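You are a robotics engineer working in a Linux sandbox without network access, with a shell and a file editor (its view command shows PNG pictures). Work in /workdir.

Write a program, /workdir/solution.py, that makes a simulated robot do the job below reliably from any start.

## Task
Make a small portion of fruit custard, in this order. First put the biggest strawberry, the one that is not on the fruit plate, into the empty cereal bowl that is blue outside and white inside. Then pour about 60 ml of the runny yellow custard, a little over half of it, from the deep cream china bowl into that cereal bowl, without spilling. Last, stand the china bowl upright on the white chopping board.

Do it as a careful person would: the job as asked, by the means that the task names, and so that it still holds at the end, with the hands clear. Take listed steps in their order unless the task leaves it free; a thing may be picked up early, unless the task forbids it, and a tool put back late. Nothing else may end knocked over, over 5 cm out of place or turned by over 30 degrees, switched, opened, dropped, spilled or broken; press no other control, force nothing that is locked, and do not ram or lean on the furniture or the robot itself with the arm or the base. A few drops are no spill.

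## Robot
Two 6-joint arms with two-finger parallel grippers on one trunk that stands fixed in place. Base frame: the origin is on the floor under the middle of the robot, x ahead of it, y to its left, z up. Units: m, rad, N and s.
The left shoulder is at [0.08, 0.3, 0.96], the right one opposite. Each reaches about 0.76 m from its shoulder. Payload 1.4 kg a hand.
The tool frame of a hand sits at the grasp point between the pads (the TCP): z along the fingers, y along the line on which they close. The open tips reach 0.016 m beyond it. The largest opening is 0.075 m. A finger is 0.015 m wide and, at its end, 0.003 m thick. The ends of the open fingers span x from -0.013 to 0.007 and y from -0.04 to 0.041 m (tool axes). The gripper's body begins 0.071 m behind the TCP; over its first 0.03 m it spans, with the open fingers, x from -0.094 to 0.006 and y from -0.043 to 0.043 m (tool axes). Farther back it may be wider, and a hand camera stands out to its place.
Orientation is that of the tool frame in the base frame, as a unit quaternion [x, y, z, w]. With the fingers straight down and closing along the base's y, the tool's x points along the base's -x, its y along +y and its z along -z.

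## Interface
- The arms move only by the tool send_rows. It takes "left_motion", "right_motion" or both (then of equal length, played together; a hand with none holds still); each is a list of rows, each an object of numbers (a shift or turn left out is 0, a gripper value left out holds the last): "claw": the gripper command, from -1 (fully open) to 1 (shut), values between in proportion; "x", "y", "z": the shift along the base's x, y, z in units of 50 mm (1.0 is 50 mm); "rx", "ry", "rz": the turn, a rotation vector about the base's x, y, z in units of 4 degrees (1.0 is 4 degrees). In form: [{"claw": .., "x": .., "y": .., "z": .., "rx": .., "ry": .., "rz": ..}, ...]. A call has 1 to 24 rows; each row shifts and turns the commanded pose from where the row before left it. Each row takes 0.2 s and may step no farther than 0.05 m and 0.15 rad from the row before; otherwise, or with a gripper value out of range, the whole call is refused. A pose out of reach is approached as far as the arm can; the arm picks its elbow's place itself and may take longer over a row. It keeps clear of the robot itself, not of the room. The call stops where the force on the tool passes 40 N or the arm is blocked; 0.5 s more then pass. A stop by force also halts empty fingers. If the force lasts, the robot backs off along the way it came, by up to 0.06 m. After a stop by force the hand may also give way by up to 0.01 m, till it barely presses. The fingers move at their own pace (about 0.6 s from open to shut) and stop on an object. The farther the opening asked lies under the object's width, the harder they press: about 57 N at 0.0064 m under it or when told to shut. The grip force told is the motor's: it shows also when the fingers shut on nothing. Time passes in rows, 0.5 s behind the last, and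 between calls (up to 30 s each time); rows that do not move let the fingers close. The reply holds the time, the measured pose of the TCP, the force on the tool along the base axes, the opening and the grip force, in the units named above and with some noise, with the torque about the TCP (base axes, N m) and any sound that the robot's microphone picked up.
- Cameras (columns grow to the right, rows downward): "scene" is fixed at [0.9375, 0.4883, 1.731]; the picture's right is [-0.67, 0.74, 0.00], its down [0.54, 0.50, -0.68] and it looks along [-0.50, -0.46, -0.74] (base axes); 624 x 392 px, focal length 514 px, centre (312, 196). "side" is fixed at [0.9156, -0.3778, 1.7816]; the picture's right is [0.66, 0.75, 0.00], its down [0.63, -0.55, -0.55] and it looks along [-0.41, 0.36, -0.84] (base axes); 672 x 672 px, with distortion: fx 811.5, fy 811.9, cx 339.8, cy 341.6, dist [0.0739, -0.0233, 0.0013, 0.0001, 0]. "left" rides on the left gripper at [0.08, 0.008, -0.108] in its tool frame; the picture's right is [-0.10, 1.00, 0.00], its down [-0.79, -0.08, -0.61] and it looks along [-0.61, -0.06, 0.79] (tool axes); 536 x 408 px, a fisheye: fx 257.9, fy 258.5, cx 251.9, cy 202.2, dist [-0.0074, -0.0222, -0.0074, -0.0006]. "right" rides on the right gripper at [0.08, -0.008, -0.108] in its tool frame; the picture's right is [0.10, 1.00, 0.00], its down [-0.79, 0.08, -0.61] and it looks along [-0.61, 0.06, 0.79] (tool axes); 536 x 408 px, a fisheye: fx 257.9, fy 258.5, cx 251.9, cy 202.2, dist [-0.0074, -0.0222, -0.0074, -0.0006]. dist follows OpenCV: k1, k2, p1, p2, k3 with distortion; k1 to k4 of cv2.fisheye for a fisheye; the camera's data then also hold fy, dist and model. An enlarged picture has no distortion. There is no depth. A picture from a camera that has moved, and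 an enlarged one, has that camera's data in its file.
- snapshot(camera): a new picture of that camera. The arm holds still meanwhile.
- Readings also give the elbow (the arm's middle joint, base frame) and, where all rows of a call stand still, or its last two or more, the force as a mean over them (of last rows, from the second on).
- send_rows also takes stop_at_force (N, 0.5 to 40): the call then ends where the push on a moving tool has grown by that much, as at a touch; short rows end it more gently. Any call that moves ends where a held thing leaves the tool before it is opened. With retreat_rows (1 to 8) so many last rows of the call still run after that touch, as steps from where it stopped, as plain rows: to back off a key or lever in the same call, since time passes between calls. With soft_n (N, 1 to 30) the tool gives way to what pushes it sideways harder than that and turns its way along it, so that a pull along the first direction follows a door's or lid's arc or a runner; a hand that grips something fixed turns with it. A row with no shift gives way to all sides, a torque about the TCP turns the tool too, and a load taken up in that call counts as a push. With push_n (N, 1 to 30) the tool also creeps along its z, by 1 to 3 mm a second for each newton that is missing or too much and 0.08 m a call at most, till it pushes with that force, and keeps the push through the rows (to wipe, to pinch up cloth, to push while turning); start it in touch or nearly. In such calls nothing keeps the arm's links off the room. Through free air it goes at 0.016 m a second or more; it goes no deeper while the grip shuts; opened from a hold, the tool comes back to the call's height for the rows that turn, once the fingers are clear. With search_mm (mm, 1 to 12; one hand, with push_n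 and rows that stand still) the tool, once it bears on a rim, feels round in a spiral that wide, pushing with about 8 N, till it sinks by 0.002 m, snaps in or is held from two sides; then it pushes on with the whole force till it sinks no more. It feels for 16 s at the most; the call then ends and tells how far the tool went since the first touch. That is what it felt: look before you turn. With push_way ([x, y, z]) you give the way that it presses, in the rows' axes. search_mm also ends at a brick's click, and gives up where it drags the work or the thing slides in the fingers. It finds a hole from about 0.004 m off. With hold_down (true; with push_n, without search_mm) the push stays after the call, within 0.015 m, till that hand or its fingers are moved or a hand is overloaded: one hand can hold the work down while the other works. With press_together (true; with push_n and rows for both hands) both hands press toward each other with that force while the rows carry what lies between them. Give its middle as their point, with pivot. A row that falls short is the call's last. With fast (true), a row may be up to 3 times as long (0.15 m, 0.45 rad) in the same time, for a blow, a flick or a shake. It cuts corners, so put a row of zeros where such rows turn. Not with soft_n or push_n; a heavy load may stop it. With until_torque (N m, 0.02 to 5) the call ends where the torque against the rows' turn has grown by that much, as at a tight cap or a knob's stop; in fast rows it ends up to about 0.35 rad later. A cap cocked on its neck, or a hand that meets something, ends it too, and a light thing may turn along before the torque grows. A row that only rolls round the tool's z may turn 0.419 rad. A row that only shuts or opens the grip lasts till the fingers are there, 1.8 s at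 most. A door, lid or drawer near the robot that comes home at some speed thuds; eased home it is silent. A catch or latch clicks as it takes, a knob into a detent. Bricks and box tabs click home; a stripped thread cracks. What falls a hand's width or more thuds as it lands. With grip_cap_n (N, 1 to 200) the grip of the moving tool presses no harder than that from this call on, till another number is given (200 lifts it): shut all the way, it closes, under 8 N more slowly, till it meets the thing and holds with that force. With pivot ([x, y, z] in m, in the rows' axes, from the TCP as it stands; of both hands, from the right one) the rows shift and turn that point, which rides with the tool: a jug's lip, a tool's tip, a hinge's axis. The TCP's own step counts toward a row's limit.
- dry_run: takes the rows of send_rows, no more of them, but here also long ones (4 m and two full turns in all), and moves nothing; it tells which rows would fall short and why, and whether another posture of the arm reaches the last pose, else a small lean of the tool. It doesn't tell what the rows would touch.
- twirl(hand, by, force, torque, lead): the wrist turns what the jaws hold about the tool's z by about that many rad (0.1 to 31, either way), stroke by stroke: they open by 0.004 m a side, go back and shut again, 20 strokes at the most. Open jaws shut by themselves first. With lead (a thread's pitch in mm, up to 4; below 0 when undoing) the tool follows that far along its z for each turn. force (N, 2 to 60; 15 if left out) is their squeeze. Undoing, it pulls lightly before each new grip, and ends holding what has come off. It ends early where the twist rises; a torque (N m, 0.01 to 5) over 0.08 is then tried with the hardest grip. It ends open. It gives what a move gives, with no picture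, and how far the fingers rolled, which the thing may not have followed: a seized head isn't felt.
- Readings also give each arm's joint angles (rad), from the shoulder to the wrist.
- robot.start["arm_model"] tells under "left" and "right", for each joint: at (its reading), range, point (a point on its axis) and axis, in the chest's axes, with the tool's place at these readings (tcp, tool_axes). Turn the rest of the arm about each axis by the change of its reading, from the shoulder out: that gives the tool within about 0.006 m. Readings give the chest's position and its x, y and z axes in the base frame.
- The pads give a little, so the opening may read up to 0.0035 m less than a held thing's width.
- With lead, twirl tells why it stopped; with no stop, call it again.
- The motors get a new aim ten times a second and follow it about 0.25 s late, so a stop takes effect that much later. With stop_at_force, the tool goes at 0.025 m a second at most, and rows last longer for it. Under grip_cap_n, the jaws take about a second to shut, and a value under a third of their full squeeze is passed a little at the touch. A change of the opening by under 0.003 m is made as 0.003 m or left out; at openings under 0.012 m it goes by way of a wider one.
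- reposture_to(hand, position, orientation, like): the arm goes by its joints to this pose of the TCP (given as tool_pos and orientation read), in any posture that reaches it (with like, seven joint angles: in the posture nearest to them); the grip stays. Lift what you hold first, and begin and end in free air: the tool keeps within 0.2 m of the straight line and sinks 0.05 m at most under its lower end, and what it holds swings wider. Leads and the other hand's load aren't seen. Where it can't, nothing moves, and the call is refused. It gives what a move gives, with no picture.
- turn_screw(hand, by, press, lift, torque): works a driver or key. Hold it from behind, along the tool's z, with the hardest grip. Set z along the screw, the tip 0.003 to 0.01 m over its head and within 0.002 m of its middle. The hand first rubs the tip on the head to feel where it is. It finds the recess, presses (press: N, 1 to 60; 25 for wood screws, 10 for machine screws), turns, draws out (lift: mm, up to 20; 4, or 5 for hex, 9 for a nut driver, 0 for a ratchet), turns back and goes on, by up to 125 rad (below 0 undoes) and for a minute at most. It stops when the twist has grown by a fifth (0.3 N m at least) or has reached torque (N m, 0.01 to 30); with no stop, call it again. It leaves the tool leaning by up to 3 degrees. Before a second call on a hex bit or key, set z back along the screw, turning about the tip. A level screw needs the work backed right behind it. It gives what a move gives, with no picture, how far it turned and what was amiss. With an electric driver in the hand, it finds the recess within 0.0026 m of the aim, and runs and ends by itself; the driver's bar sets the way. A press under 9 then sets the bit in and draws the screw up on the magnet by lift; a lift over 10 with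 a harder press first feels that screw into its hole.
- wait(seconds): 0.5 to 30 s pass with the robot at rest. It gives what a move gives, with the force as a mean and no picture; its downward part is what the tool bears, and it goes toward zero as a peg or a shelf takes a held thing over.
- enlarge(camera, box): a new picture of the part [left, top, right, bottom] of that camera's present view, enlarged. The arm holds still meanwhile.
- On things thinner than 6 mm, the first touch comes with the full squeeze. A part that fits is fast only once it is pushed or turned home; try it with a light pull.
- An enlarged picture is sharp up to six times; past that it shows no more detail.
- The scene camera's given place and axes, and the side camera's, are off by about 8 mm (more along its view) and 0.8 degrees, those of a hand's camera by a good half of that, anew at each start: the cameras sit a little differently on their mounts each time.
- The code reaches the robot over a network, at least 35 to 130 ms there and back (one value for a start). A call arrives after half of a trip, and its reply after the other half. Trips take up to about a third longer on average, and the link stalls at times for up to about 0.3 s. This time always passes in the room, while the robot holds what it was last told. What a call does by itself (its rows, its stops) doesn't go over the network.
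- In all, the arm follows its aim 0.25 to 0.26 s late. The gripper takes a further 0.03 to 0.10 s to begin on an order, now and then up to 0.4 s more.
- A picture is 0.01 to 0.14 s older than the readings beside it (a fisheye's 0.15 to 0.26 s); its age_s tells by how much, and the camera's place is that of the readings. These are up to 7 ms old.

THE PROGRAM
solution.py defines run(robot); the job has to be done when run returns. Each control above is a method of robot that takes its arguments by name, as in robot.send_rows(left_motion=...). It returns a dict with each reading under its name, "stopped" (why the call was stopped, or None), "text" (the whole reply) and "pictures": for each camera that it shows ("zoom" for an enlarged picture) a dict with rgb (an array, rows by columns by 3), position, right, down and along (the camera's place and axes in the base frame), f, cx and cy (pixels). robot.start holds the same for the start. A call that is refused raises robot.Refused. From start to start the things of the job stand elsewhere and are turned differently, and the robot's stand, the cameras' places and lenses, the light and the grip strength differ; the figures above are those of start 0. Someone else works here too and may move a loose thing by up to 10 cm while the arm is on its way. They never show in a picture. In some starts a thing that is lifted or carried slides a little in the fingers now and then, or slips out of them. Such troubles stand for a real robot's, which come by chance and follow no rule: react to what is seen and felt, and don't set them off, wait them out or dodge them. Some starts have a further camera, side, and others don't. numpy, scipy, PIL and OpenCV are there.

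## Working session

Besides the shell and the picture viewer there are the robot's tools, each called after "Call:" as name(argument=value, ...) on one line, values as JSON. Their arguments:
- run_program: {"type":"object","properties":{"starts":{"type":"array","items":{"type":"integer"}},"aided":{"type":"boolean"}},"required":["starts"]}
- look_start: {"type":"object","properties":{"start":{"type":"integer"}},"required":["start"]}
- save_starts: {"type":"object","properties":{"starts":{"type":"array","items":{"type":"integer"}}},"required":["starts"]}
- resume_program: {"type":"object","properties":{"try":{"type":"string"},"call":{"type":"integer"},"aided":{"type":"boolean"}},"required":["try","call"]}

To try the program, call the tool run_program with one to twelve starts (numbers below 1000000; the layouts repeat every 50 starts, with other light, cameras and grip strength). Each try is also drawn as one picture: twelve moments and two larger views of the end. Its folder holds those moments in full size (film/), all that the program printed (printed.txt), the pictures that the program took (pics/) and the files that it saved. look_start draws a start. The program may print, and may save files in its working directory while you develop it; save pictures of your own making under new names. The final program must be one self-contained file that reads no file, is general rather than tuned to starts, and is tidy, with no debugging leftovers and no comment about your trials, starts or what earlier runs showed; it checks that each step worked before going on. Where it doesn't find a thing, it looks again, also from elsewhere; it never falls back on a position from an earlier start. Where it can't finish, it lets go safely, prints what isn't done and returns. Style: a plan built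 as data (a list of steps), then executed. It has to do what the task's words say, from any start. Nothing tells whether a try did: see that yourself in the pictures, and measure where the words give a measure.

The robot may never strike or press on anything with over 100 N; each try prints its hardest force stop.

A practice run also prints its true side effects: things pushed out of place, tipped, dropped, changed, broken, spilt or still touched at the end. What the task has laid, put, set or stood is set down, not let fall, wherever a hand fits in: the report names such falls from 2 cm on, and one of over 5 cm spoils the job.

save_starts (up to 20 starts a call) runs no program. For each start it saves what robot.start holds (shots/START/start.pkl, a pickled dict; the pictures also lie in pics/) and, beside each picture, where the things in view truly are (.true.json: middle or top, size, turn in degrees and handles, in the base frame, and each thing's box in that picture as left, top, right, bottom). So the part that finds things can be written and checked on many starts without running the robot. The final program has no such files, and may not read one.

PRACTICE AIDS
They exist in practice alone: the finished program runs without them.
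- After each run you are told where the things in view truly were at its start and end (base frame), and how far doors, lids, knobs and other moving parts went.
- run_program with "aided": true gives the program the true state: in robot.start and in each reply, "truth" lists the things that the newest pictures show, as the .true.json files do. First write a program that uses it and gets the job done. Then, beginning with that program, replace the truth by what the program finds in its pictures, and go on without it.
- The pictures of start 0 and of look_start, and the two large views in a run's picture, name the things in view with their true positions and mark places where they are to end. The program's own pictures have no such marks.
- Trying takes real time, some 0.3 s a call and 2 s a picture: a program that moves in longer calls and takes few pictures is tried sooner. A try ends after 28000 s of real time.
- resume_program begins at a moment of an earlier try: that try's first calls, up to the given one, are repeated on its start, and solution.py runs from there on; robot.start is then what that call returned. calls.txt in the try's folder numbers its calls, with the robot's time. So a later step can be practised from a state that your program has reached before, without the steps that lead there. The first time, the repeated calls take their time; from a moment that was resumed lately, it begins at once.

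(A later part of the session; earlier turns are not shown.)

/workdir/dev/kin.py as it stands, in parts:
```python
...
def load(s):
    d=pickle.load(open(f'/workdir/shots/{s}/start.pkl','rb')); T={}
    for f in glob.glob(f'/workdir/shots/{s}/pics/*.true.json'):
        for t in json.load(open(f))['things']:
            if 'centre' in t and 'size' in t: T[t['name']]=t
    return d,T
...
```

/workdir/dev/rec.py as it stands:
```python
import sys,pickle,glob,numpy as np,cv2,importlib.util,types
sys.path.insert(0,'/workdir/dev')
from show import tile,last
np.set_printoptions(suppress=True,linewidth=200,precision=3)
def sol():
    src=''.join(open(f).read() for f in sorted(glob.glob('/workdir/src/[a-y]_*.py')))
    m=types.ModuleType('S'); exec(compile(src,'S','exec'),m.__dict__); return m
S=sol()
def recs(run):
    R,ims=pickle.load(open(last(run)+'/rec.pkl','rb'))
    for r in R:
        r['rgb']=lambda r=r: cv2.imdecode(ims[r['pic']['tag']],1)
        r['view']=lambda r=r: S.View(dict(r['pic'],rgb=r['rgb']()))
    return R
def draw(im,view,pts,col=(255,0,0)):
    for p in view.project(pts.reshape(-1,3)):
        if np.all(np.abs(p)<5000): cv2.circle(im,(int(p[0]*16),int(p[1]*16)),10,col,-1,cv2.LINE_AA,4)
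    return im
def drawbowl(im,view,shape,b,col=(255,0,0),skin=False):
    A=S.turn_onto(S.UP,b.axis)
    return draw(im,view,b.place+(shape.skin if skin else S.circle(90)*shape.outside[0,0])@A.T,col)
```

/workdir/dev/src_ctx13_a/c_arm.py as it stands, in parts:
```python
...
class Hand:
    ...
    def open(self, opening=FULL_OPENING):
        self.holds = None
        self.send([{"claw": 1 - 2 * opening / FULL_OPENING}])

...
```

```bash
cd /workdir; cat src/a_head.py src/d_poses.py
```

```text
"""Fruit custard: strawberry into the cereal bowl, 60 ml of custard over it, china bowl onto the board.

The fixed cameras tell roughly where things are. The hand cameras measure each thing against the
hand just before it is touched, and the left one reads the custard's level between short pours.
"""
from collections import namedtuple
from contextlib import contextmanager, suppress
from functools import partial

import cv2
import numpy as np
from scipy.ndimage import map_coordinates
from scipy.optimize import least_squares
from scipy.spatial.transform import Rotation

UP = np.array([0.0, 0.0, 1.0])
DEG = np.pi / 180

PORTION_ML = 60.0
FILLING_ML = 110.0
BERRY_RADIUS = 0.018
BOARD_SIZE = np.array([0.30, 0.20])
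BOARD_DOUBT = 0.04

# Heights of the counter, the board's top, the strawberry's middle and the two rims.
COUNTER_Z = 0.900
BOARD_Z = COUNTER_Z + 0.012
BERRY_Z = COUNTER_Z + BERRY_RADIUS
CHINA_Z = COUNTER_Z + 0.051
CEREAL_Z = COUNTER_Z + 0.068


class Trouble(Exception):
    """A step did not work; it may be tried again."""


class OutOfReach(Trouble):
    """No pose of the hand does what is wanted."""


# ---------------------------------------------------------------- geometry

def unit(v):
    v = np.asarray(v, float)
    return v / np.maximum(np.linalg.norm(v, axis=-1, keepdims=True), 1e-12)


def rot(vector):
    return Rotation.from_rotvec(vector).as_matrix()


def rotvec(matrix):
    return Rotation.from_matrix(matrix).as_rotvec()


def angle_between(a, b):
    return np.arctan2(np.linalg.norm(np.cross(a, b), axis=-1), np.sum(a * b, axis=-1))


def turn_onto(a, b):
    """The shortest turn that takes direction a onto direction b."""
    return rot(unit(np.cross(a, b)) * angle_between(a, b))


def heading(angle):
    angle = np.asarray(angle, float)
    return np.stack([np.cos(angle), np.sin(angle), np.zeros_like(angle)], axis=-1)


def circle(count):
    return heading(np.arange(count) * 2 * np.pi / count)


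def flat_distance(a, b):
    return np.linalg.norm((np.asarray(a) - b)[..., :2], axis=-1)


def at_height(point, z):
    return np.array([point[0], point[1], z])


def grid(*axes):
    """All combinations of the given values, one array per axis."""
    return [a.ravel() for a in np.meshgrid(*axes, indexing="ij")]


class BowlShape:
    """A round bowl. Profiles are (radius, height) in mm from the middle of the rim, top down."""

    def __init__(self, outside, inside):
        self.outside = np.array(outside) / 1000
        self.inside = np.array(inside) / 1000
        self.radius = self.outside[:, 0].max()
        self.height = -self.outside[-1, 1]
        self.floor = self.inside[-1, 1]
        self.levels = np.arange(self.floor, self.inside[0, 1], 0.0001)
        self.volumes = np.cumsum(np.pi * self.inner_radius(self.levels) ** 2) * 0.0001 * 1e6
        self.skin = np.concatenate([circle(72) * r + UP * z for r, z in self.outside])
        outline = np.concatenate([[[0, self.floor]], self.inside[::-1], self.outside])
        start, run = outline[:-1], np.diff(outline, axis=0)
        offset = np.column_stack(grid(np.arange(120), np.arange(-80, 40)))[:, None] / 1000 - start
        share = np.clip(np.sum(offset * run, axis=-1) / np.sum(run * run, axis=-1), 0, 1)
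        self.gaps = np.linalg.norm(offset - share[..., None] * run, axis=-1).min(axis=-1).reshape(120, 120)

    def inner_radius(self, level):
        return np.interp(level, self.inside[::-1, 1], self.inside[::-1, 0])

    def millilitres(self, level, tilt):
        """What the bowl holds, tilted, up to a level that is measured from the middle of its rim."""
        radii = self.inner_radius(self.levels)
        wet = np.clip((level - self.levels * np.cos(tilt)) / (radii * np.sin(tilt) + 1e-6), -1, 1)
        return np.sum(radii ** 2 * (np.arccos(-wet) + wet * np.sqrt(1 - wet ** 2))) * 0.0001 * 1e6

    def level_of(self, millilitres):
        return float(np.interp(millilitres, self.volumes, self.levels))

    def gap(self, points):
        """Distance from the wall (true up to 4 cm) of points that are given from the middle of the rim."""
        cells = [1000 * np.hypot(points[..., 0], points[..., 1]), 1000 * points[..., 2] + 80]
        return map_coordinates(self.gaps, cells, order=1, mode="nearest")


CHINA = BowlShape(
    outside=[(53.4, 0), (54.8, -1.3), (54.3, -5), (53.2, -10), (52, -15), (50.3, -20), (48.3, -25),
             (46, -30), (43.2, -35), (39.6, -40), (34.5, -45), (27, -51)],
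    inside=[(51.5, -1), (49.5, -10), (47.5, -16), (45.2, -21.4), (43.6, -25), (41.1, -30), (38, -35),
            (33.5, -40), (25, -44.5)])
CEREAL = BowlShape(
    outside=[(73.8, 0), (75, -2), (72.5, -15), (66, -30), (56, -45), (37, -61), (36, -68)],
    inside=[(72, -1), (69, -15), (62.5, -30), (53.5, -43.7), (48.6, -48.5), (43.8, -52.6), (38.5, -57),
            (33, -61.2)])
BERRY_LUMP = BowlShape(outside=[(10, 20), (21, 8), (21, -17)], inside=[(9, 19), (1, 18)])

# A thing as seen. For a bowl: the middle of its rim and its axis. For the board: the middle of its top
# and the way of its long side. support tells how well the picture bears it out.
Seen = namedtuple("Seen", "place axis support")


# ---------------------------------------------------------------- choosing poses

BERRY_AHEAD = 0.004
BERRY_OPENING = 0.048
RIM_OPENING = 0.0375
BERRY_HOVER = 0.085
RIM_HOVERS = ((0.08, 0.85), (0.056, 0.55))
CARRY_Z = CEREAL_Z + CHINA.height + 0.019
LANDING = 0.018
EASY_REACH = 0.66
PINCH_REACH = 0.72
SMALL_DRAW = 0.038
MOST_ASTRAY = 0.046
GOOD_MARGIN = 0.054
LEAST_MARGIN = 0.038


def about_up(angles):
    return rot(np.multiply.outer(angles, UP))


def over(hand, positions, height, back=0.55):
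    """Higher up, and drawn back toward the shoulder by that share of the height."""
    return positions + UP * height - back * height * heading(hand.arm.bearing(positions))


def aloft(hand, positions, height):
    """Higher up with a load: drawn back only where the reach needs it, else away from the counter's edge."""
    back = np.interp(flat_distance(positions, hand.arm.pivots[0]), [0.48, 0.56], [-0.12, 0.55])
    return over(hand, positions, height, back[..., None])


def board_margin(board, points):
    """How far inside the board's edges points lie."""
    local = (points - board.place) @ np.array([board.axis, np.cross(UP, board.axis)]).T
    return np.min(BOARD_SIZE / 2 - np.abs(local), axis=-1)


# A thing to keep clear of. gap gives how far points are from it; what spills at a knock gets a wide berth.
Obstacle = namedtuple("Obstacle", "gap spills")


def bowl_obstacle(shape, place):
    return Obstacle(lambda points: shape.gap(points - place), spills=shape is CHINA)


def board_obstacle(board):
    return Obstacle(lambda points: np.maximum(-board_margin(board, points), points[..., 2] - BOARD_Z), spills=False)


def choose(hand, stages, merit, skin, obstacles, what):
    """Index of the best candidate whose poses are in reach and clear of the obstacles at every stage."""
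    alive = np.arange(len(merit))
    room, berth, elbow = (np.full(len(merit), ample) for ample in (0.018, 0.038, 0.9))
    for positions, axes in stages:
        postures, reached = hand.solve(positions[alive], axes[alive])
        alive, postures = alive[reached], postures[reached]
        points = placed(skin, positions[alive], axes[alive])
        room[alive] = np.minimum(room[alive], points[:, skin[:, 2] < -0.05, 2].min(axis=1) - COUNTER_Z)
        for obstacle in obstacles:
            gaps = obstacle.gap(points).min(axis=1)
            room[alive] = np.minimum(room[alive], gaps)
            if obstacle.spills:
                berth[alive] = np.minimum(berth[alive], gaps)
        elbow[alive] = np.minimum(elbow[alive], postures[:, 2])
        alive = alive[room[alive] > 0.005]
        if not len(alive):
            raise OutOfReach(f"the {hand.side} hand cannot reach {what}")
    safety = 100 * room + np.interp(berth, [0, 0.026, 0.038], [0, 2.6, 3.0]) + 1.5 * elbow
    return alive[np.argmax((merit + safety)[alive])]


def turning_cost(hand, axes):
    return 0.3 * np.linalg.norm(rotvec(axes @ hand.axes.T), axis=1)


def leaning_axes(hand, place, veer, pitch, roll):
    """Fingers down, then pitched away from the shoulder and rolled about themselves."""
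    return about_up(hand.arm.bearing(place) + veer) @ rot(np.outer(pitch, [0, -1, 0])) @ FINGERS_DOWN @ about_up(roll)


def berry_grip_pose(hand, berry, obstacles):
    """A pose round the strawberry that has both fingertips about equally high over the counter."""
    veer, pitch, roll = grid(np.arange(-60, 61, 10) * DEG, np.arange(10, 56, 5) * DEG, np.arange(-20, 21, 10) * DEG)
    axes = leaning_axes(hand, berry, veer, pitch, roll)
    positions = berry - axes[:, :, 2] * BERRY_AHEAD
    merit = -1.5 * pitch - 0.3 * np.abs(veer) - 8 * np.abs(axes[:, 2, 1]) - turning_cost(hand, axes)
    stages = [(positions + UP * height, axes) for height in (0, BERRY_HOVER, 0.05, 0.025)]
    best = choose(hand, stages, merit, hand_skin(FULL_OPENING), obstacles, "the strawberry")
    return positions[best], axes[best]


def berry_release_pose(hand, cereal, obstacles):
    """A pose that has the strawberry as low in the cereal bowl as the hand's size and reach allow."""
    pitch, roll, beyond, lift = grid(np.arange(34, 75, 4) * DEG, np.arange(-45, 46, 15) * DEG,
                                     np.arange(-0.04, 0.025, 0.008), [0.005, 0.010, 0.015, 0.022, 0.029, 0.036])
    axes = leaning_axes(hand, cereal, 0 * pitch, pitch, roll)
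    berries = (cereal + np.outer(beyond, heading(hand.arm.bearing(cereal)))
               + np.outer(CEREAL.floor + BERRY_RADIUS + lift, UP))
    positions = berries - axes[:, :, 2] * BERRY_AHEAD
    merit = (-50 * lift - 60 * np.maximum(lift - 0.015, 0) - 10 * np.abs(beyond) - 0.6 * np.abs(roll) - 0.5 * pitch
             - 500 * np.maximum(BERRY_RADIUS + 0.004 - CEREAL.gap(berries - cereal), 0) - turning_cost(hand, axes))
    stages = [(over(hand, positions, height), axes) for height in (0, 0.03, CEREAL_Z + 0.065 - positions[:, 2:])]
    best = choose(hand, stages, merit, hand_skin(BERRY_OPENING), obstacles, "into the cereal bowl")
    return positions[best], axes[best]


def rim_pinch(hand, radius, depth, wall_lean, slant, toe=0.0):
    """A bowl in the tool's frame, pinched by its outward wall with the fingers slanting along the rim."""
    astride = np.array([[0, -hand.outward, 0], [1, 0, 0], [0, 0, -1.0]])
    axes = about_up(toe) @ rot([0, -wall_lean, 0]) @ rot([-slant, 0, 0]) @ astride
    return Seen(np.array([radius, 0, depth]) @ axes, UP @ axes, 1.0)


def china_pinch(hand):
    return rim_pinch(hand, 0.049, 0.016, 19 * DEG, 56 * DEG)


def cereal_pinches(hand):
    """The flatter the fingers lie and the more they toe in, the farther they reach; flat ones pinch less deep."""
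    deep = [rim_pinch(hand, 0.070, 0.010, 16 * DEG, slant * DEG) for slant in range(44, 61, 4)]
    return deep + [rim_pinch(hand, 0.070, 0.004, 20 * DEG, slant * DEG, toe * DEG)
                   for slant in (62, 64, 66, 68) for toe in (0, 10, 20, 28)]


def toe_in(hand, positions, axes, rim):
    """The turn about the vertical after which the fingers close straight toward a bowl's middle."""
    closing, inward = -hand.outward * axes[..., 1] * [1, 1, 0], rim - positions
    return np.arctan2(np.cross(closing, inward)[..., 2], np.sum(closing * inward, axis=-1))


def holding(grip, rims, frames):
    """Tool poses that put a held bowl at rims, turned to frames (x from the fingers across the bowl)."""
    across = unit(grip.place - grip.axis * (grip.place @ grip.axis))
    axes = frames @ np.array([across, np.cross(grip.axis, across), grip.axis])
    return rims - axes @ grip.place, axes


def rim_grip_pose(hand, rim, pinches, obstacles, shift):
    """A pose to pinch a bowl's wall from, with room to come down on it and to slide it by shift."""
    yaw = np.arange(10, 111, 4) * DEG
    frames = about_up(hand.arm.bearing(rim) - hand.outward * yaw)
    positions, axes = map(np.concatenate, zip(*[holding(pinch, rim, frames) for pinch in pinches]))
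    toe = toe_in(hand, positions, axes, rim)
    stretch = np.maximum(0.65 - hand.solve(positions, axes)[0][:, 2], 0)
    merit = (-np.abs(np.tile(yaw, len(pinches)) + np.abs(toe) - 60 * DEG) - 1.3 * np.abs(toe) - 3 * stretch
             - turning_cost(hand, axes))
    square = about_up(toe) @ axes
    stages = [(positions, axes), (positions + shift, square), (over(hand, positions + shift, 0.03), square)]
    stages += [(over(hand, positions, *hover), axes) for hover in RIM_HOVERS]
    best = choose(hand, stages, merit, hand_skin(RIM_OPENING), obstacles, "the bowl's rim")
    return positions[best], axes[best]


# How to pour: the point under the lip, the bowl's yaw, and the way of the lip in the bowl's frame.
Pour = namedtuple("Pour", "target yaw lip")


def pouring(hand, grip, pour, tilt):
    """Tool poses with the china bowl tilted about its lip, which comes forward and down before it drips."""
    frames = about_up(pour.yaw) @ rot(np.cross(UP, heading(pour.lip)) * np.asarray(tilt)[..., None])
    height = np.interp(tilt, [0, 22 * DEG, 50 * DEG], [CARRY_Z - CEREAL_Z, 0.050, 0.031])
    back = np.interp(tilt, [0, 16 * DEG], [0.02, 0])[..., None] * heading(hand.arm.bearing(pour.target))
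    lip = (frames @ heading(pour.lip)[..., None])[..., 0] * CHINA.radius
    return holding(grip, pour.target + np.multiply.outer(height, UP) - back - lip, frames)


def pour_plan(hand, grip, cereal):
    yaw, lip, nearer = grid(np.arange(32, 93, 6) * DEG, np.arange(5, 76, 10) * DEG, np.arange(0, 0.041, 0.008))
    bearing = hand.arm.bearing(cereal)
    targets = cereal - 0.012 * heading(bearing + yaw + lip) - np.outer(nearer, heading(bearing))
    pours = Pour(targets, bearing + yaw, lip)
    stages = [pouring(hand, grip, pours, tilt * DEG) for tilt in (16, 0, 35, 52)]
    merit = (-0.5 * np.abs(lip - 45 * DEG) - 0.5 * np.abs(yaw - 62 * DEG) - 25 * nearer
             - turning_cost(hand, stages[1][1]))
    best = choose(hand, stages, merit, hand_skin(0.005), [bowl_obstacle(CEREAL, cereal)], "over the cereal bowl")
    return Pour(*(values[best] for values in pours))


def places_on(board):
    """Places for the rim of the china bowl as it stands on the board, and how good each is."""
    along, across = grid(*[np.linspace(-half, half, int(half / 0.004)) for half in BOARD_SIZE / 2 - LEAST_MARGIN])
    rims = board.place + np.outer(along, board.axis) + np.outer(across, np.cross(UP, board.axis)) + UP * CHINA.height
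    return rims, np.interp(board_margin(board, rims), [LEAST_MARGIN, GOOD_MARGIN, 0.08], [-2.0, 2.0, 3.0])


def places_between(home, board, cereal):
    """Free places on the counter between the china bowl's own and the board, the better where the left hand reaches."""
    x, y = grid(np.linspace(home[0], board.place[0], 5), np.linspace(home[1], board.place[1], 60))
    rims = np.column_stack([x, y, np.full(len(x), CHINA_Z)])
    room = np.minimum(flat_distance(rims, cereal) - CEREAL.radius, -board_margin(board, rims)) - CHINA.radius
    worth = 40 * np.minimum(room, 0.04) - 40 * np.maximum(flat_distance(rims, SHOULDERS[0]) - 0.62, 0)
    free = room >= min(room[0], 0.01)
    return rims[free], worth[free]


def standing_pose(hand, grip, rims, worth, obstacles):
    """A pose that stands the held china bowl at the best of the given places for its rim."""
    index, yaw = grid(np.arange(len(rims)), np.arange(36, 85, 12) * DEG)
    positions, axes = holding(grip, rims[index], about_up(hand.arm.bearing(rims[index]) - hand.outward * yaw))
    merit = (worth[index] - 0.3 * np.abs(yaw - 60 * DEG) - np.linalg.norm(positions - hand.position, axis=1)
             - turning_cost(hand, axes))
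    stages = [(positions + UP * LANDING, axes), (positions + UP * 0.003, axes),
              (aloft(hand, positions, CARRY_Z - rims[0, 2]), axes)]
    skin = np.concatenate([hand_skin(RIM_OPENING), grip.place + circle(36) * CHINA.radius @ turn_onto(UP, grip.axis).T])
    best = choose(hand, stages, merit, skin, obstacles, "a place for the china bowl")
    return positions[best], axes[best]


def viewing_posture(hand, place, distance=0.3):
    """A posture that shows the camera place from above, with the hand well off to its own side of it."""
    skin = hand_skin(0)[::5]
    sights = place + np.concatenate([circle(8) * 0.085, circle(8) * 0.06 + [0.03, -0.06 * hand.outward, 0.07]])
    random = np.random.default_rng(0)
    postures = random.uniform(hand.arm.low, hand.arm.high, (20000, 6))
    for spread in (0.3, 0.2, 0.1, 0.05, 0.03):
        positions, axes = hand.arm.poses(postures)
        points = placed(skin, positions, axes)
        local = (sights - positions[:, None]) @ axes - hand.camera.position
        x, y, z = np.moveaxis(unit(local) @ hand.camera.axes, -1, 0)
        hidden = np.maximum.reduce([y + 0.2 - 0.5 * np.abs(x), -0.62 - y, 0.68 - z, np.zeros_like(x)]).max(axis=1)
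        intrusion = np.maximum.reduce([1.06 - points[..., 2], points[..., 0] - place[0] - 0.04, 0.22 - points[..., 0],
                                       0.09 - hand.outward * (points[..., 1] - place[1])]).max(axis=1)
        eye = positions + axes @ hand.camera.position - place
        merit = (np.minimum(unit(eye)[:, 2], 0.85) - 2 * np.abs(np.linalg.norm(eye, axis=1) - distance) - 4 * hidden
                 - 20 * np.maximum(intrusion, 0) - 0.03 * np.linalg.norm(postures - hand.posture, axis=1))
        best = postures[np.argsort(-merit)[:40]]
        postures = np.repeat(best, 100, axis=0) + random.normal(0, spread, (4000, 6))
        postures = np.clip(postures, hand.arm.low, hand.arm.high)
    return best[0]
```

```bash
cd /workdir; cat src/c_arm.py; cat src/z_debug.py; cat dev/sum.sh dev/sub.py
```

```text
# ---------------------------------------------------------------- arms

JOINTS = [0, 1, 3, 4, 5, 6]
FINGERS_DOWN = np.diag([-1.0, 1.0, -1.0])
FULL_OPENING = 0.075
LEAST_GRIP_N = 1.0
SLACK_GRIP_N = 1.2
MOST_LEAN = 15 * DEG
MOST_SAG = 0.05


class Arm:
    """The kinematics of one arm, for many postures at once."""

    def __init__(self, start, side):
        model, chest = start["arm_model"][side], np.array(start["chest position"])
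        self.zero = np.array(model["at"])[JOINTS]
        self.pivots = np.array(model["point"])[JOINTS] + chest
        self.axles = unit(np.array(model["axis"])[JOINTS])
        self.tcp = np.array(model["tcp"]) + chest
        self.tool = Rotation.from_matrix(np.array(model["tool_axes"]).T).as_matrix()
        # A margin on every joint, and a wide one before the elbow stretches out.
        self.low, self.high = (np.array(model["range"])[JOINTS] + [0.08, -0.08]).T
        self.low[2] = 0.42

    def bearing(self, points):
        offset = np.asarray(points) - self.pivots[0]
        return np.arctan2(offset[..., 1], offset[..., 0])

    def chain(self, postures):
        """Tool positions and axes, with each joint's pivot and axle."""
        turn, shift = np.tile(np.eye(3), (len(postures), 1, 1)), 0
        pivots, axles = [], []
        for pivot, axle, angles in zip(self.pivots, self.axles, (postures - self.zero).T):
            pivots.append(turn @ pivot + shift)
            axles.append(turn @ axle)
            turn = turn @ rot(angles[:, None] * axle)
            shift = pivots[-1] - turn @ pivot
        return turn @ self.tcp + shift, turn @ self.tool, np.stack(pivots, 1), np.stack(axles, 1)

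    def poses(self, postures):
        return self.chain(postures)[:2]

    def solve(self, positions, axes):
        """Postures for tool poses, and which of the poses they reach."""
        postures = np.tile([0, 0.6, 1.2, 0.5, 1.57, 0], (len(positions), 1))
        postures[:, 0] = self.bearing(positions) * self.axles[0, 2]
        for _ in range(25):
            tcp, tool, pivots, axles = self.chain(postures)
            miss = np.hstack([positions - tcp, 0.2 * rotvec(axes @ tool.transpose(0, 2, 1))])
            slopes = np.concatenate([np.cross(axles, tcp[:, None] - pivots), 0.2 * axles], axis=2)
            step = np.linalg.solve(slopes @ slopes.transpose(0, 2, 1) + 1e-4 * np.eye(6),
                                   slopes @ miss[..., None])[..., 0]
            step /= np.maximum(1, 2 * np.abs(step).max(axis=1, keepdims=True))
            postures = np.clip(postures + step, self.low, self.high)
        return postures, np.linalg.norm(miss, axis=1) < 0.001


def hand_skin(opening):
    """Points on the fingers, the gripper's body, the camera and the wrist, in the tool's frame."""
    z, share, side, outer = grid(np.linspace(0.007, -0.065, 10), [0, 0.5, 1], [-1, 1], [0, 1])
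    slanted = np.interp(z, [-0.06, -0.04, 0.015], [-0.09, -0.05, -0.007])
    thickness = np.interp(z, [-0.05, -0.02, 0.015], [0.0235, 0.0095, 0.003])
    fingers = np.column_stack([0.007 + share * (slanted - 0.007), side * (opening / 2 + outer * thickness), z])
    body = np.column_stack(grid(np.linspace(-0.094, 0.006, 6), np.linspace(-0.048, 0.048, 9), [-0.07, -0.10]))
    camera = np.column_stack(grid([0.074, 0.100], [-0.02, 0, 0.02], [-0.105, -0.131]))
    boom = np.linspace([0, 0, -0.128], [0.075, 0, -0.114], 8)
    wrist = np.concatenate([circle(12) * 0.04 + [-0.044, 0, z] for z in (-0.13, -0.17, -0.21, -0.25)])
    return np.concatenate([fingers, body, camera, boom, wrist])


def placed(points, positions, axes):
    """Points of the tool's frame at each of the poses."""
    return positions[:, None] + points @ axes.transpose(0, 2, 1)


class Hand:
    """One arm with its gripper and camera. Its pose is the readings put right by shift and lean."""

    def __init__(self, robot, side, readings):
        self.robot, self.side, self.readings = robot, side, readings
        self.arm = Arm(robot.start, side)
        self.outward = 1 if side == "left" else -1
        self.shift, self.lean = np.zeros(3), np.eye(3)
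        self.holds = None
        self.rest = self.solve(self.position[None] + [-0.03, 0, 0.145], rot([[0, -15 * DEG, 0]]) @ self.axes)[0][0]
        self.camera = View(robot.start["pictures"][side])
        self.camera_offset = camera_offset(self.camera, self.position, self.axes)
        self.camera.position = self.axes.T @ (self.camera.position - self.position)
        self.camera.axes = self.axes.T @ self.camera.axes

    def reading(self, name):
        return self.readings[f"{self.side}_{name}"]

    @property
    def position(self):
        return self.reading("tool_pos") + self.shift

    @property
    def axes(self):
        return Rotation.from_quat(self.reading("orientation")).as_matrix() @ self.lean

    @property
    def posture(self):
        return np.array(self.reading("joint angles"))[JOINTS]

    def solve(self, positions, axes):
        return self.arm.solve(positions - self.shift, axes @ self.lean.T)

    def send(self, rows, **options):
        for first in range(0, len(rows), 24):
            reply = self.robot.send_rows(**{f"{self.side}_motion": rows[first:first + 24]}, **options)
            self.readings.update(reply)
            if reply["stopped"]:
                self.wait(1.5)
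                raise Trouble(f"the {self.side} arm was stopped: {reply['stopped']}")

    def wait(self, seconds):
        self.readings.update(self.robot.wait(seconds=seconds))

    def follow(self, positions, axes):
        """Step from each pose to the next, beginning where the hand is."""
        steps = np.hstack([np.diff(positions, axis=0) / 0.05,
                           rotvec(axes[1:] @ axes[:-1].transpose(0, 2, 1)) / (4 * DEG)])
        self.send([dict(zip(("x", "y", "z", "rx", "ry", "rz"), step)) for step in steps.tolist()])

    def glide(self, position, axes=None, step=0.02, turn=0.08):
        """Go in a straight line, by at most step (m) and turn (rad) in a row."""
        shift = position - self.position
        swing = np.zeros(3) if axes is None else rotvec(axes @ self.axes.T)
        rows = int(max(np.linalg.norm(shift) / step, np.linalg.norm(swing) / turn)) + 1
        share = np.linspace(0, 1, rows + 1)[:, None]
        self.follow(shift * share, rot(swing * share))

    def settle(self, position, axes, step=0.01, turn=0.05, tolerance=0.002):
        """Glide, then make up for what the soft joints leave undone."""
        for _ in range(5):
            self.glide(position, axes, step, turn)
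            if (np.linalg.norm(position - self.position) < tolerance
                    and np.linalg.norm(rotvec(axes @ self.axes.T)) < 1.5 * DEG):
                return
        if np.linalg.norm(position - self.position) > 0.012:
            raise Trouble(f"the {self.side} hand does not get to its place")

    def swing(self, posture):
        """Go to a posture by the joints."""
        for _ in range(3):
            positions, axes = self.arm.poses(np.linspace(self.posture, posture, 30))
            longest = max(np.linalg.norm(np.diff(positions, axis=0), axis=1).max() / 0.035,
                          np.linalg.norm(rotvec(axes[1:] @ axes[:-1].transpose(0, 2, 1)), axis=1).max() / 0.12)
            self.follow(*self.arm.poses(np.linspace(self.posture, posture, int(longest * 29) + 2)))
            if np.abs(self.posture - posture).max() < 0.2:
                return
        raise Trouble(f"the {self.side} arm does not get to its posture")

    def travel(self, position, axes):
        self.swing(self.solve(position[None], axes[None])[0][0])

    def rise(self, height=1.0):
        """Go up until all of the hand is at least that high; an arm that is stretched out also draws back."""
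        lowest = placed(hand_skin(FULL_OPENING), self.position[None], self.axes[None])[..., 2].min()
        if lowest < height - 0.01:
            back = np.interp(self.posture[2], [0.7, 1.0], [0.55, 0]) * heading(self.arm.bearing(self.position))
            self.glide(self.position + (UP - back) * (height - lowest))

    def withdraw(self, aside=0.0):
        """Go to the resting posture in front of the counter, turned outward by aside (rad)."""
        self.rise()
        self.swing(self.rest + np.eye(6)[0] * self.outward * self.arm.axles[0, 2] * aside)

    def come_down(self, position, axes):
        """Settle on a pose from above; where something holds the hand just short of it, ease off and stay there."""
        self.glide(position, axes, step=0.008, turn=0.05)
        in_vain = np.zeros(3)
        for _ in range(10):
            before = self.position
            if np.linalg.norm(position - before) < 0.003 or np.abs(in_vain).max() > 0.015:
                break
            self.glide(position, axes)
            in_vain = np.where(np.abs(self.position - before) < 0.001, in_vain + position - before, 0.0)
        if np.abs(in_vain).max() > 0.005:
            self.glide(self.position - in_vain)
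        if np.linalg.norm(position - self.position) > 0.018:
            raise Trouble(f"something is in the way of the {self.side} hand")

    def touch_down(self, height):
        """Sink in short steps till the hand stays behind them, near the height where its load should land.

        The first steps may go into the joints' friction, so a halt counts only after the hand has sunk.
        """
        heights = [self.position[2]]
        while heights[-1] > height - 0.03 and len(heights) < 18:
            self.glide(self.position - UP * 0.005, step=0.003)
            heights.append(self.position[2])
            under_way = heights[0] - heights[-1] > 0.005 or len(heights) > 6
            if under_way and len(heights) > 2 and heights[-3] - heights[-1] < 0.003 and heights[-1] < height + 0.025:
                self.glide(self.position + UP * 0.004)
                return
        raise Trouble("nothing is there to stand on")

    def open(self, opening=FULL_OPENING):
        self.holds = None
        self.send([{"claw": 1 - 2 * opening / FULL_OPENING}])

    def release(self):
        self.open(min(self.reading("width") + 0.03, FULL_OPENING))

    def shut(self, force):
        self.send([{"claw": 1.0}, {}, {}], grip_cap_n=force)

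    def shut_softly(self, widest):
        """Stop the fingers at the touch, since more force may come as one crushing step.

        A slack hold is taken anew. Fingers that stop farther apart than widest may be dragging, and try higher up.
        """
        self.shut(LEAST_GRIP_N)
        for _ in range(4):
            dragging = self.reading("width") > widest
            if dragging or self.reading("gripper_force") < SLACK_GRIP_N:
                self.release()
                if dragging:
                    self.glide(self.position + UP * 0.004)
                self.shut(LEAST_GRIP_N)

    def view_of(self, picture):
        view = View(picture)
        view.position = view.position + self.shift
        view.turn_about(self.position, self.axes @ self.lean @ self.axes.T)
        view.position = view.position + self.axes @ self.camera_offset
        return view

    def look(self):
        return self.view_of(self.robot.snapshot(camera=self.side)["pictures"][self.side])

    def look_closely(self, points):
        """An enlarged view of the given points."""
        pixels = self.camera.project((points - self.position) @ self.axes)
        return self.view_of(enlarged(self.robot, self.side, pixels, self.camera.size))

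    def level_by(self, thing, height):
        """Take a thing that stands upright at a known height as plumb line and gauge; gives where it then is.

        Gives None, and changes nothing, where the readings would have to be farther off than they can be.
        """
        turn = turn_onto(thing.axis, UP)
        place = self.position + turn @ (thing.place - self.position)
        lean, shift = self.lean @ rot(rotvec(turn) @ self.axes), self.shift + UP * (height - place[2])
        if np.linalg.norm(rotvec(lean)) > MOST_LEAN or abs(shift[2]) > MOST_SAG:
            return None
        self.lean, self.shift = lean, shift
        return at_height(place, height)

    def grip_on(self, bowl):
        """A bowl's pose in the tool's frame."""
        return Seen((bowl.place - self.position) @ self.axes, bowl.axis @ self.axes, bowl.support)


def enlarged(robot, camera, pixels, size):
    low = np.clip(pixels.min(axis=0), 0, size - 40)
    high = np.clip(pixels.max(axis=0), low + 40, size)
    return robot.enlarge(camera=camera, box=[int(v) for v in (*low, *high)])["pictures"]["zoom"]


# ---------------------------------------------------------------- DEV ONLY
import pickle, time, traceback
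np.set_printoptions(suppress=True, linewidth=200, precision=3)
_LOG = open('log.txt', 'w'); _REC = []; _S = {}
def _log(*a): print('%6.1f' % _S.get('t', 0), *a, file=_LOG, flush=True)
def _mm(v): return '[' + ' '.join('%.1f' % (1000 * x) for x in v) + ']'
def _truth(key):
    for t in _S.get('truth') or []:
        if key in t['name'] and 'centre' in t and 'size' in t: return np.array(t['centre']), t.get('tilt')
    return None, None
import os, re
_m = re.search(r'start(\d+)', os.getcwd()); _N = int(_m.group(1)) if _m else -1; _log('cwd', os.getcwd())
NO_SIDE = 3000 <= _N < 5000 or _N >= 70000; BLIND = 4000 <= _N < 5000
_fv = Job.fixed_views
Job.fixed_views = lambda s: [] if BLIND and not s.has_seen_all() else _fv(s)
class _Spy:
    def __init__(s, r): s.r = r; s.start = dict(r.start, pictures={k: v for k, v in r.start['pictures'].items() if not (NO_SIDE and k == 'side')}); s.Refused = r.Refused; s.n = 0; _S['truth'] = r.start.get('truth')
    def __getattr__(s, name):
        def call(**k):
            r = getattr(s.r, name)(**k); s.n += 1
            _S['t'] = r.get('time_s', _S.get('t', 0)); _S['n'] = s.n
            if r.get('truth'): _S['truth'] = r['truth']
            _S['side'] = sd = 'left' if _S.get('job') and _S['job'].hand.side == 'left' else 'right'
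            w = r.get(sd + '_width')
            if sd + '_tool_pos' in r: _S.setdefault('trail', []).append(np.array(r[sd + '_tool_pos']))
            if w is not None:
                if 0.00025 < abs(w - _S.get('w', w)) and max(w, _S['w']) < 0.045: _log('   WIDTH call', s.n, name, _S['w'], '->', w, r[sd + '_tool_pos'])
                _S['w'] = w
            for key in ('big straw', 'cereal bowl', 'china', 'board'):
                t = _truth(key)[0]; o = _S.setdefault('pos', {}).get(key)
                if t is not None:
                    if o is not None and np.linalg.norm(t - o) > 0.004 and not (key in ('big straw', 'china') and (w or _S.get('w', 1)) < 0.045 and max(t[2], o[2]) > 0.93): _log('   MOVED', key, _mm(t - o), 'call', s.n, name, 'hand', r.get(sd + '_tool_pos'))
                    _S['pos'][key] = t
            if name == 'send_rows':
                odd = [l for l in r['text'].split('\n') if not l.startswith(('time_s', 'left_', 'right_', 'chest', 'right joints allow', 'left joints allow', 'stops so far'))]
                if odd or r['stopped']: _log('   ! call', s.n, r['stopped'], odd)
            for cam, p in r.get('pictures', {}).items(): p['tag'] = '%03d_%s' % (s.n, k.get('camera'))
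            return r
        return call
_vinit = View.__init__
def _vi(s, p): _vinit(s, p); s.pic = p
View.__init__ = _vi
def _wrapfind(name, key=None, dz=0):
    f = globals()[name]
    def g(view, *a, **k):
        _S['depth'] = _S.get('depth', 0) + 1
        r = f(view, *a, **k); _S['depth'] -= 1
        if _S['depth'] == 0:
            txt = r
            if isinstance(r, Seen):
                txt = '%s tilt %.1f sup %.2f' % (_mm(r.place), angle_between(r.axis, UP) / DEG, r.support); t, tl = _truth(key)
                if t is not None: txt += ' err %s truetilt %s' % (_mm(r.place - t - UP * dz), tl)
            _log('    ', name, view.pic.get('tag'), txt)
            pic = {k2: v for k2, v in view.pic.items() if k2 != 'rgb'}; pic.update(position=view.position, right=view.axes[:, 0], down=view.axes[:, 1], along=view.axes[:, 2])
            _S.setdefault('ims', {}).setdefault(pic.get('tag'), cv2.imencode('.png', view.pic['rgb'])[1])
            cl = lambda x: tuple(x) if isinstance(x, Seen) else ('CEREAL' if x is CEREAL else 'CHINA' if x is CHINA else x)
            _REC.append(dict(f=name, pic=pic, args=[cl(x) for x in a], out=cl(r), truth=_truth(key) if key else None))
        return r
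    globals()[name] = g
for _a in (('find_berry', 'big straw'), ('find_cereal', 'cereal bowl', 0.034), ('find_china', 'china', 0.025), ('find_board', 'board', 0.006), ('fit_china', 'china', 0.025), ('fit_cereal', 'cereal bowl', 0.034), ('custard_in',), ('berry_in',)): _wrapfind(*_a)
for _k, _f in list(FINDERS.items()): FINDERS[_k] = globals()[_f.__name__]
def _wrapm(cls, name, after):
    f = getattr(cls, name)
    def g(s, *a, **k):
        n = _S.get('n', 0); _S['n0'] = len(_S.setdefault('trail', []))
        try: r = f(s, *a, **k)
        except Exception as e: _log('  X', name, repr(e)); raise
        _log(' ', name, '(calls %d-%d)' % (n + 1, _S.get('n', 0)), after(s, r, *a)); return r
    setattr(cls, name, g); return g
def _tt(key): t, tl = _truth(key); return '' if t is None else ' TRUE %s %s tilt %s' % (key, _mm(t), tl)
_wrapm(Hand, 'settle', lambda s, r, p, A, *a: '%s to %s miss %s %s elbow %.2f' % (s.side, _mm(p), _mm(s.position - p), (rotvec(s.axes @ A.T) / DEG).round(1), s.posture[2]) + (' trail ' + ' '.join(_mm(q + s.shift - p) for q in _S['trail'][_S['n0']:-1]) if len(_S['trail']) - _S['n0'] > 2 else ''))
_wrapm(Hand, 'come_down', lambda s, r, p, A: 'miss %s' % _mm(s.position - p) + (' HELD UP' if s.position[2] - p[2] > 0.004 else ''))
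_wrapm(Hand, 'swing', lambda s, r, q: '%s at %s dq %s' % (s.side, _mm(s.position), (s.posture - q).round(2)))
_wrapm(Hand, 'shut', lambda s, r, f: '%s at %s width %.4f force %.1f' % (s.side, _mm(s.position), s.reading('width'), s.reading('gripper_force')) + _tt('big straw') + _tt('china'))
_wrapm(Hand, 'touch_down', lambda s, r, h: 'z-h ' + ' '.join('%.0f' % (1000 * (q[2] + s.shift[2] - h)) for q in _S['trail'][_S['n0'] - 1:]) + _tt('china'))
_wrapm(Hand, 'level_by', lambda s, r, *a: '%s lean %s shift %s' % (s.side, (rotvec(s.lean) / DEG).round(1), _mm(s.shift)))
_open = Hand.open
def _op(s, *a): _log('  before open', _mm(s.position), 'w %.4f' % s.reading('width'), _tt('big straw'), _tt('china'), _tt('cereal bowl')); _open(s, *a)
Hand.open = _op
_wrapm(Job, 'tip', lambda s, r, t, p: 'to %.1f read %.1f' % (t / DEG, angle_between(s.held_china().axis, UP) / DEG) + _tt('china'))
_wait = Hand.wait
def _wt(s, t):
    _wait(s, t); j = _S['job']
    if t == 0.7: _log('   hold read %.1f want %.1f w %.4f' % (angle_between(j.held_china().axis, UP) / DEG, j.tilt / DEG, s.reading('width')), _tt('china'))
Hand.wait = _wt
_wrapm(Job, 'align_cameras', lambda s, r: ' '.join(k + _mm(v) for k, v in s.camera_shifts.items()))
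_wrapm(Job, 'gauge', lambda s, r: 'CUSTARD %.1f POURED %.1f' % (s.custard, s.poured()))
_wrapm(Job, 'aim', lambda s, r: ('LOOSE ' if s.loose else '') + 'grip %s %s target %s yaw %.0f lip %.0f lean %s' % (_mm(s.grip.place), s.grip.axis, _mm(s.pour.target), (s.pour.yaw - s.right.arm.bearing(s.pour.target)) / DEG, s.pour.lip / DEG, (rotvec(s.right.lean) / DEG).round(1)) + _tt('cereal bowl'))
def _wrapplan(name):
    f = globals()[name]
    def g(hand, *a):
        p, A = f(hand, *a); _log('   ', name, _mm(p), 'pitch %.0f roll %.0f' % (angle_between(A[:, 2], -UP) / DEG, np.arcsin(A[2, 1]) / DEG), 'rel', _mm(p - a[0]) if isinstance(a[0], np.ndarray) else ''); return p, A
    globals()[name] = g
for _a in ('berry_grip_pose', 'berry_release_pose', 'rim_grip_pose', 'standing_pose'): _wrapplan(_a)
_co = carry_out
def carry_out(job, step):
    _S['job'] = job
    _log('STEP', step.aim, 'call', _S.get('n', 0)); r = _co(job, step); _log('STEP result', r); return r
_run = run
def run(robot):
    t = time.process_time()
    try: _run(_Spy(robot))
    except Exception: _log(traceback.format_exc()); raise
    finally:
        _log('cpu %.0f' % (time.process_time() - t)); pickle.dump((_REC, _S.get('ims')), open('rec.pkl', 'wb'))
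#!/bin/sh
# sum.sh RUN : short summary of logs
for d in /workdir/runs/$1*; do echo "== $(basename $d)"; grep -E "WIDTH|MOVED|CUSTARD|  X |  ! |touch_down|HELD UP|Traceback|Error|result False" $d/log.txt | grep -v "WIDTH.*0.0[0-9]* -> 0.0[1-4]\|WIDTH.* 0.0[1-4][0-9]* -> 0.00" | sed 's/(calls [0-9-]*)//;s/  */ /g' | cut -c1-${2:-130}; done
def sub(p,pairs):
    s=open(p).read()
    for a,b in pairs:
        if isinstance(a,tuple):
            i=s.index(a[0]); j=s.index(a[1],i) if a[1] else len(s); s=s[:i]+b+s[j:]
        else:
            assert s.count(a)==1,(a,s.count(a)); s=s.replace(a,b)
    open(p,'w').write(s)
```

```bash
cd /workdir; cat dev/t103.py; cat dev/kin.py | head -40; python3 - <<'E'
import json,glob,numpy as np
for s in range(50):
    fs=glob.glob(f'shots/{s}/pics/*scene.true.json')
    if not fs: print(s,'none'); continue
    T=json.load(open(fs[0]))
    T=T if isinstance(T,list) else T.get('things',T)
    c=[t for t in T if 'cereal bowl' in t['name']]
    if not c: print(s,'no cereal'); continue
    c=c[0]; p=np.array(c['centre'])
    dr=np.hypot(p[0]-0.08,p[1]+0.3); dl=np.hypot(p[0]-0.08,p[1]-0.3)
    if dr>0.66:
        print(s,p.round(3),'dr %.3f dl %.3f'%(dr,dl))
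        if dr>0.70:
            for t in T:
                if t is c or 'centre' not in t: continue
                q=np.array(t['centre'])
                if np.hypot(*(q-p)[:2])<0.3: print('     ',t['name'],q.round(3),np.round(t.get('size',0),3))
E
```

```text
from rec import *
from kin import load
import time
class R:
    def __init__(s,d): s.start=d
D=S.DEG
def show(h,cer,obs,shift,tag):
    t=time.time()
    try: p,A=S.rim_grip_pose(h,cer,S.cereal_pinches(h),obs,shift)
    except S.OutOfReach: print(tag,'no'); return
    toe=S.toe_in(h,p,A,cer); q=h.solve(np.array([p,p+shift]),np.array([A,S.about_up(toe)@A]))[0]
    sk=S.hand_skin(S.RIM_OPENING); room=S.placed(sk,p[None],A[None])[0][sk[:,2]<-0.05,2].min()-0.9
    print(tag,h.side,'pitch %.0f toe %.0f depth %.0f room %.0f'%(S.angle_between(A[:,2],-S.UP)/D,toe/D,1000*(cer[2]-p[2]),room*1000),'elbow',q[:,2].round(2),'rel',((p-cer)@S.about_up(h.arm.bearing(cer))*1000).round(0),'%.1fs'%(time.time()-t))
def nearer(r,rim):
    beyond=S.flat_distance(rim,S.SHOULDERS[1])-S.EASY_REACH
    return -np.clip(S.SMALL_DRAW,beyond-0.02,max(beyond+0.025,0))*S.heading(r.arm.bearing(rim))
d,T=load(43); r=S.Hand(R(d),'right',dict(d)); l=S.Hand(R(d),'left',dict(d))
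for dist in np.arange(0.66,0.785,0.01):
    cer=S.at_height(S.SHOULDERS[1]+dist*S.heading(0.41),S.CEREAL_Z); sh=nearer(r,cer)
    show(r,cer,[],sh,'draw %.3f'%dist)
    if np.linalg.norm(sh)>0.046: show(r,cer+sh,[],-sh+0.025*S.unit(sh),'   back')
for n in (43,11,39,49,25,26,2,15):
    d,T=load(n); g=lambda k:np.array(T[k]['centre'])
    cer=S.at_height(g('cereal bowl'),S.CEREAL_Z)
    V=S.View(d['pictures']['scene']); b=S.find_board(V); b=b._replace(place=S.at_height(g('chopping board'),S.BOARD_Z))
    obs=[S.bowl_obstacle(S.CHINA,S.at_height(g('deep china bowl'),S.CHINA_Z)),S.bowl_obstacle(S.BERRY_LUMP,S.at_height(g('big strawberry'),S.BERRY_Z)),S.board_obstacle(b)]
    for h in (r,l): show(h,cer,obs,nearer(r,cer),'start %d'%n)
import numpy as np, pickle, json, glob, os
from scipy.spatial.transform import Rotation as Rot
J=[0,1,3,4,5,6]
def skew(a): return np.array([[0,-a[2],a[1]],[a[2],0,-a[0]],[-a[1],a[0],0]])
class Arm:
    def __init__(s,start,side):
        m=start['arm_model'][side]; c=np.array(start['chest position'])
        s.at=np.array(m['at'])[J]; s.lo,s.hi=np.array(m['range'])[J].T
        s.pt=np.array(m['point'])[J]+c; ax=np.array(m['axis'])[J]; s.ax=ax/np.linalg.norm(ax,axis=1)[:,None]
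        s.tcp=np.array(m['tcp'])+c; s.R0=Rot.from_matrix(np.array(m['tool_axes']).T).as_matrix()
        s.K=[skew(a) for a in s.ax]; s.K2=[k@k for k in s.K]
    def fk(s,q):
        R=np.eye(3); t=np.zeros(3); P=np.empty((6,3)); A=np.empty((6,3))
        for i in range(6):
            P[i]=R@s.pt[i]+t; A[i]=R@s.ax[i]
            d=q[i]-s.at[i]
            R=R@(np.eye(3)+np.sin(d)*s.K[i]+(1-np.cos(d))*s.K2[i]); t=P[i]-R@s.pt[i]
        return R@s.tcp+t,R@s.R0,P,A
    def ik(s,p,R,q=None,it=40,m=0.0):
        q=s.at.copy() if q is None else q.copy()
        for _ in range(it):
            pp,RR,P,A=s.fk(q)
            E=R@RR.T
            e=np.r_[p-pp,0.2*Rot.from_matrix(E).as_rotvec()]
            if e@e<1e-8: break
            Jm=np.vstack([np.cross(A,pp-P).T,0.2*A.T])
            dq=np.linalg.solve(Jm.T@Jm+1e-4*np.eye(6),Jm.T@e)
            dq*=min(1,0.5/np.abs(dq).max())
            q=np.clip(q+dq,s.lo+m,s.hi-m)
        return q,np.linalg.norm(e)
def load(s):
    d=pickle.load(open(f'/workdir/shots/{s}/start.pkl','rb')); T={}
    for f in glob.glob(f'/workdir/shots/{s}/pics/*.true.json'):
        for t in json.load(open(f))['things']:
            if 'centre' in t and 'size' in t: T[t['name']]=t
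    return d,T
STARTS=sorted(int(x) for x in os.listdir('/workdir/shots'))
2 [ 0.707 -0.028  0.934] dr 0.683 dl 0.708
11 [0.724 0.017 0.934] dr 0.718 dl 0.703
      big strawberry [0.463 0.007 0.918] [0.039 0.038 0.035]
      deep china bowl [ 0.613 -0.214  0.926] [0.11  0.108 0.051]
      top counter drawer [ 0.682 -0.2    0.771] 0
      spoon [ 0.732 -0.265  0.909] [0.189 0.039 0.018]
      second counter drawer [ 0.682 -0.2    0.629] 0
15 [0.672 0.03  0.934] dr 0.678 dl 0.651
25 [0.689 0.024 0.934] dr 0.690 dl 0.669
26 [0.692 0.005 0.934] dr 0.684 dl 0.679
32 none
39 [ 0.726 -0.038  0.934] dr 0.697 dl 0.729
43 [0.761 0.    0.934] dr 0.744 dl 0.744
      big strawberry [ 0.521 -0.129  0.918] [0.039 0.038 0.035]
      deep china bowl [ 0.623 -0.262  0.926] [0.11  0.108 0.051]
      top counter drawer [ 0.732 -0.25   0.771] 0
      kitchen scale tare button [0.808 0.289 0.919] 0
      second counter drawer [ 0.732 -0.25   0.629] 0
49 [ 0.721 -0.028  0.934] dr 0.696 dl 0.720
```

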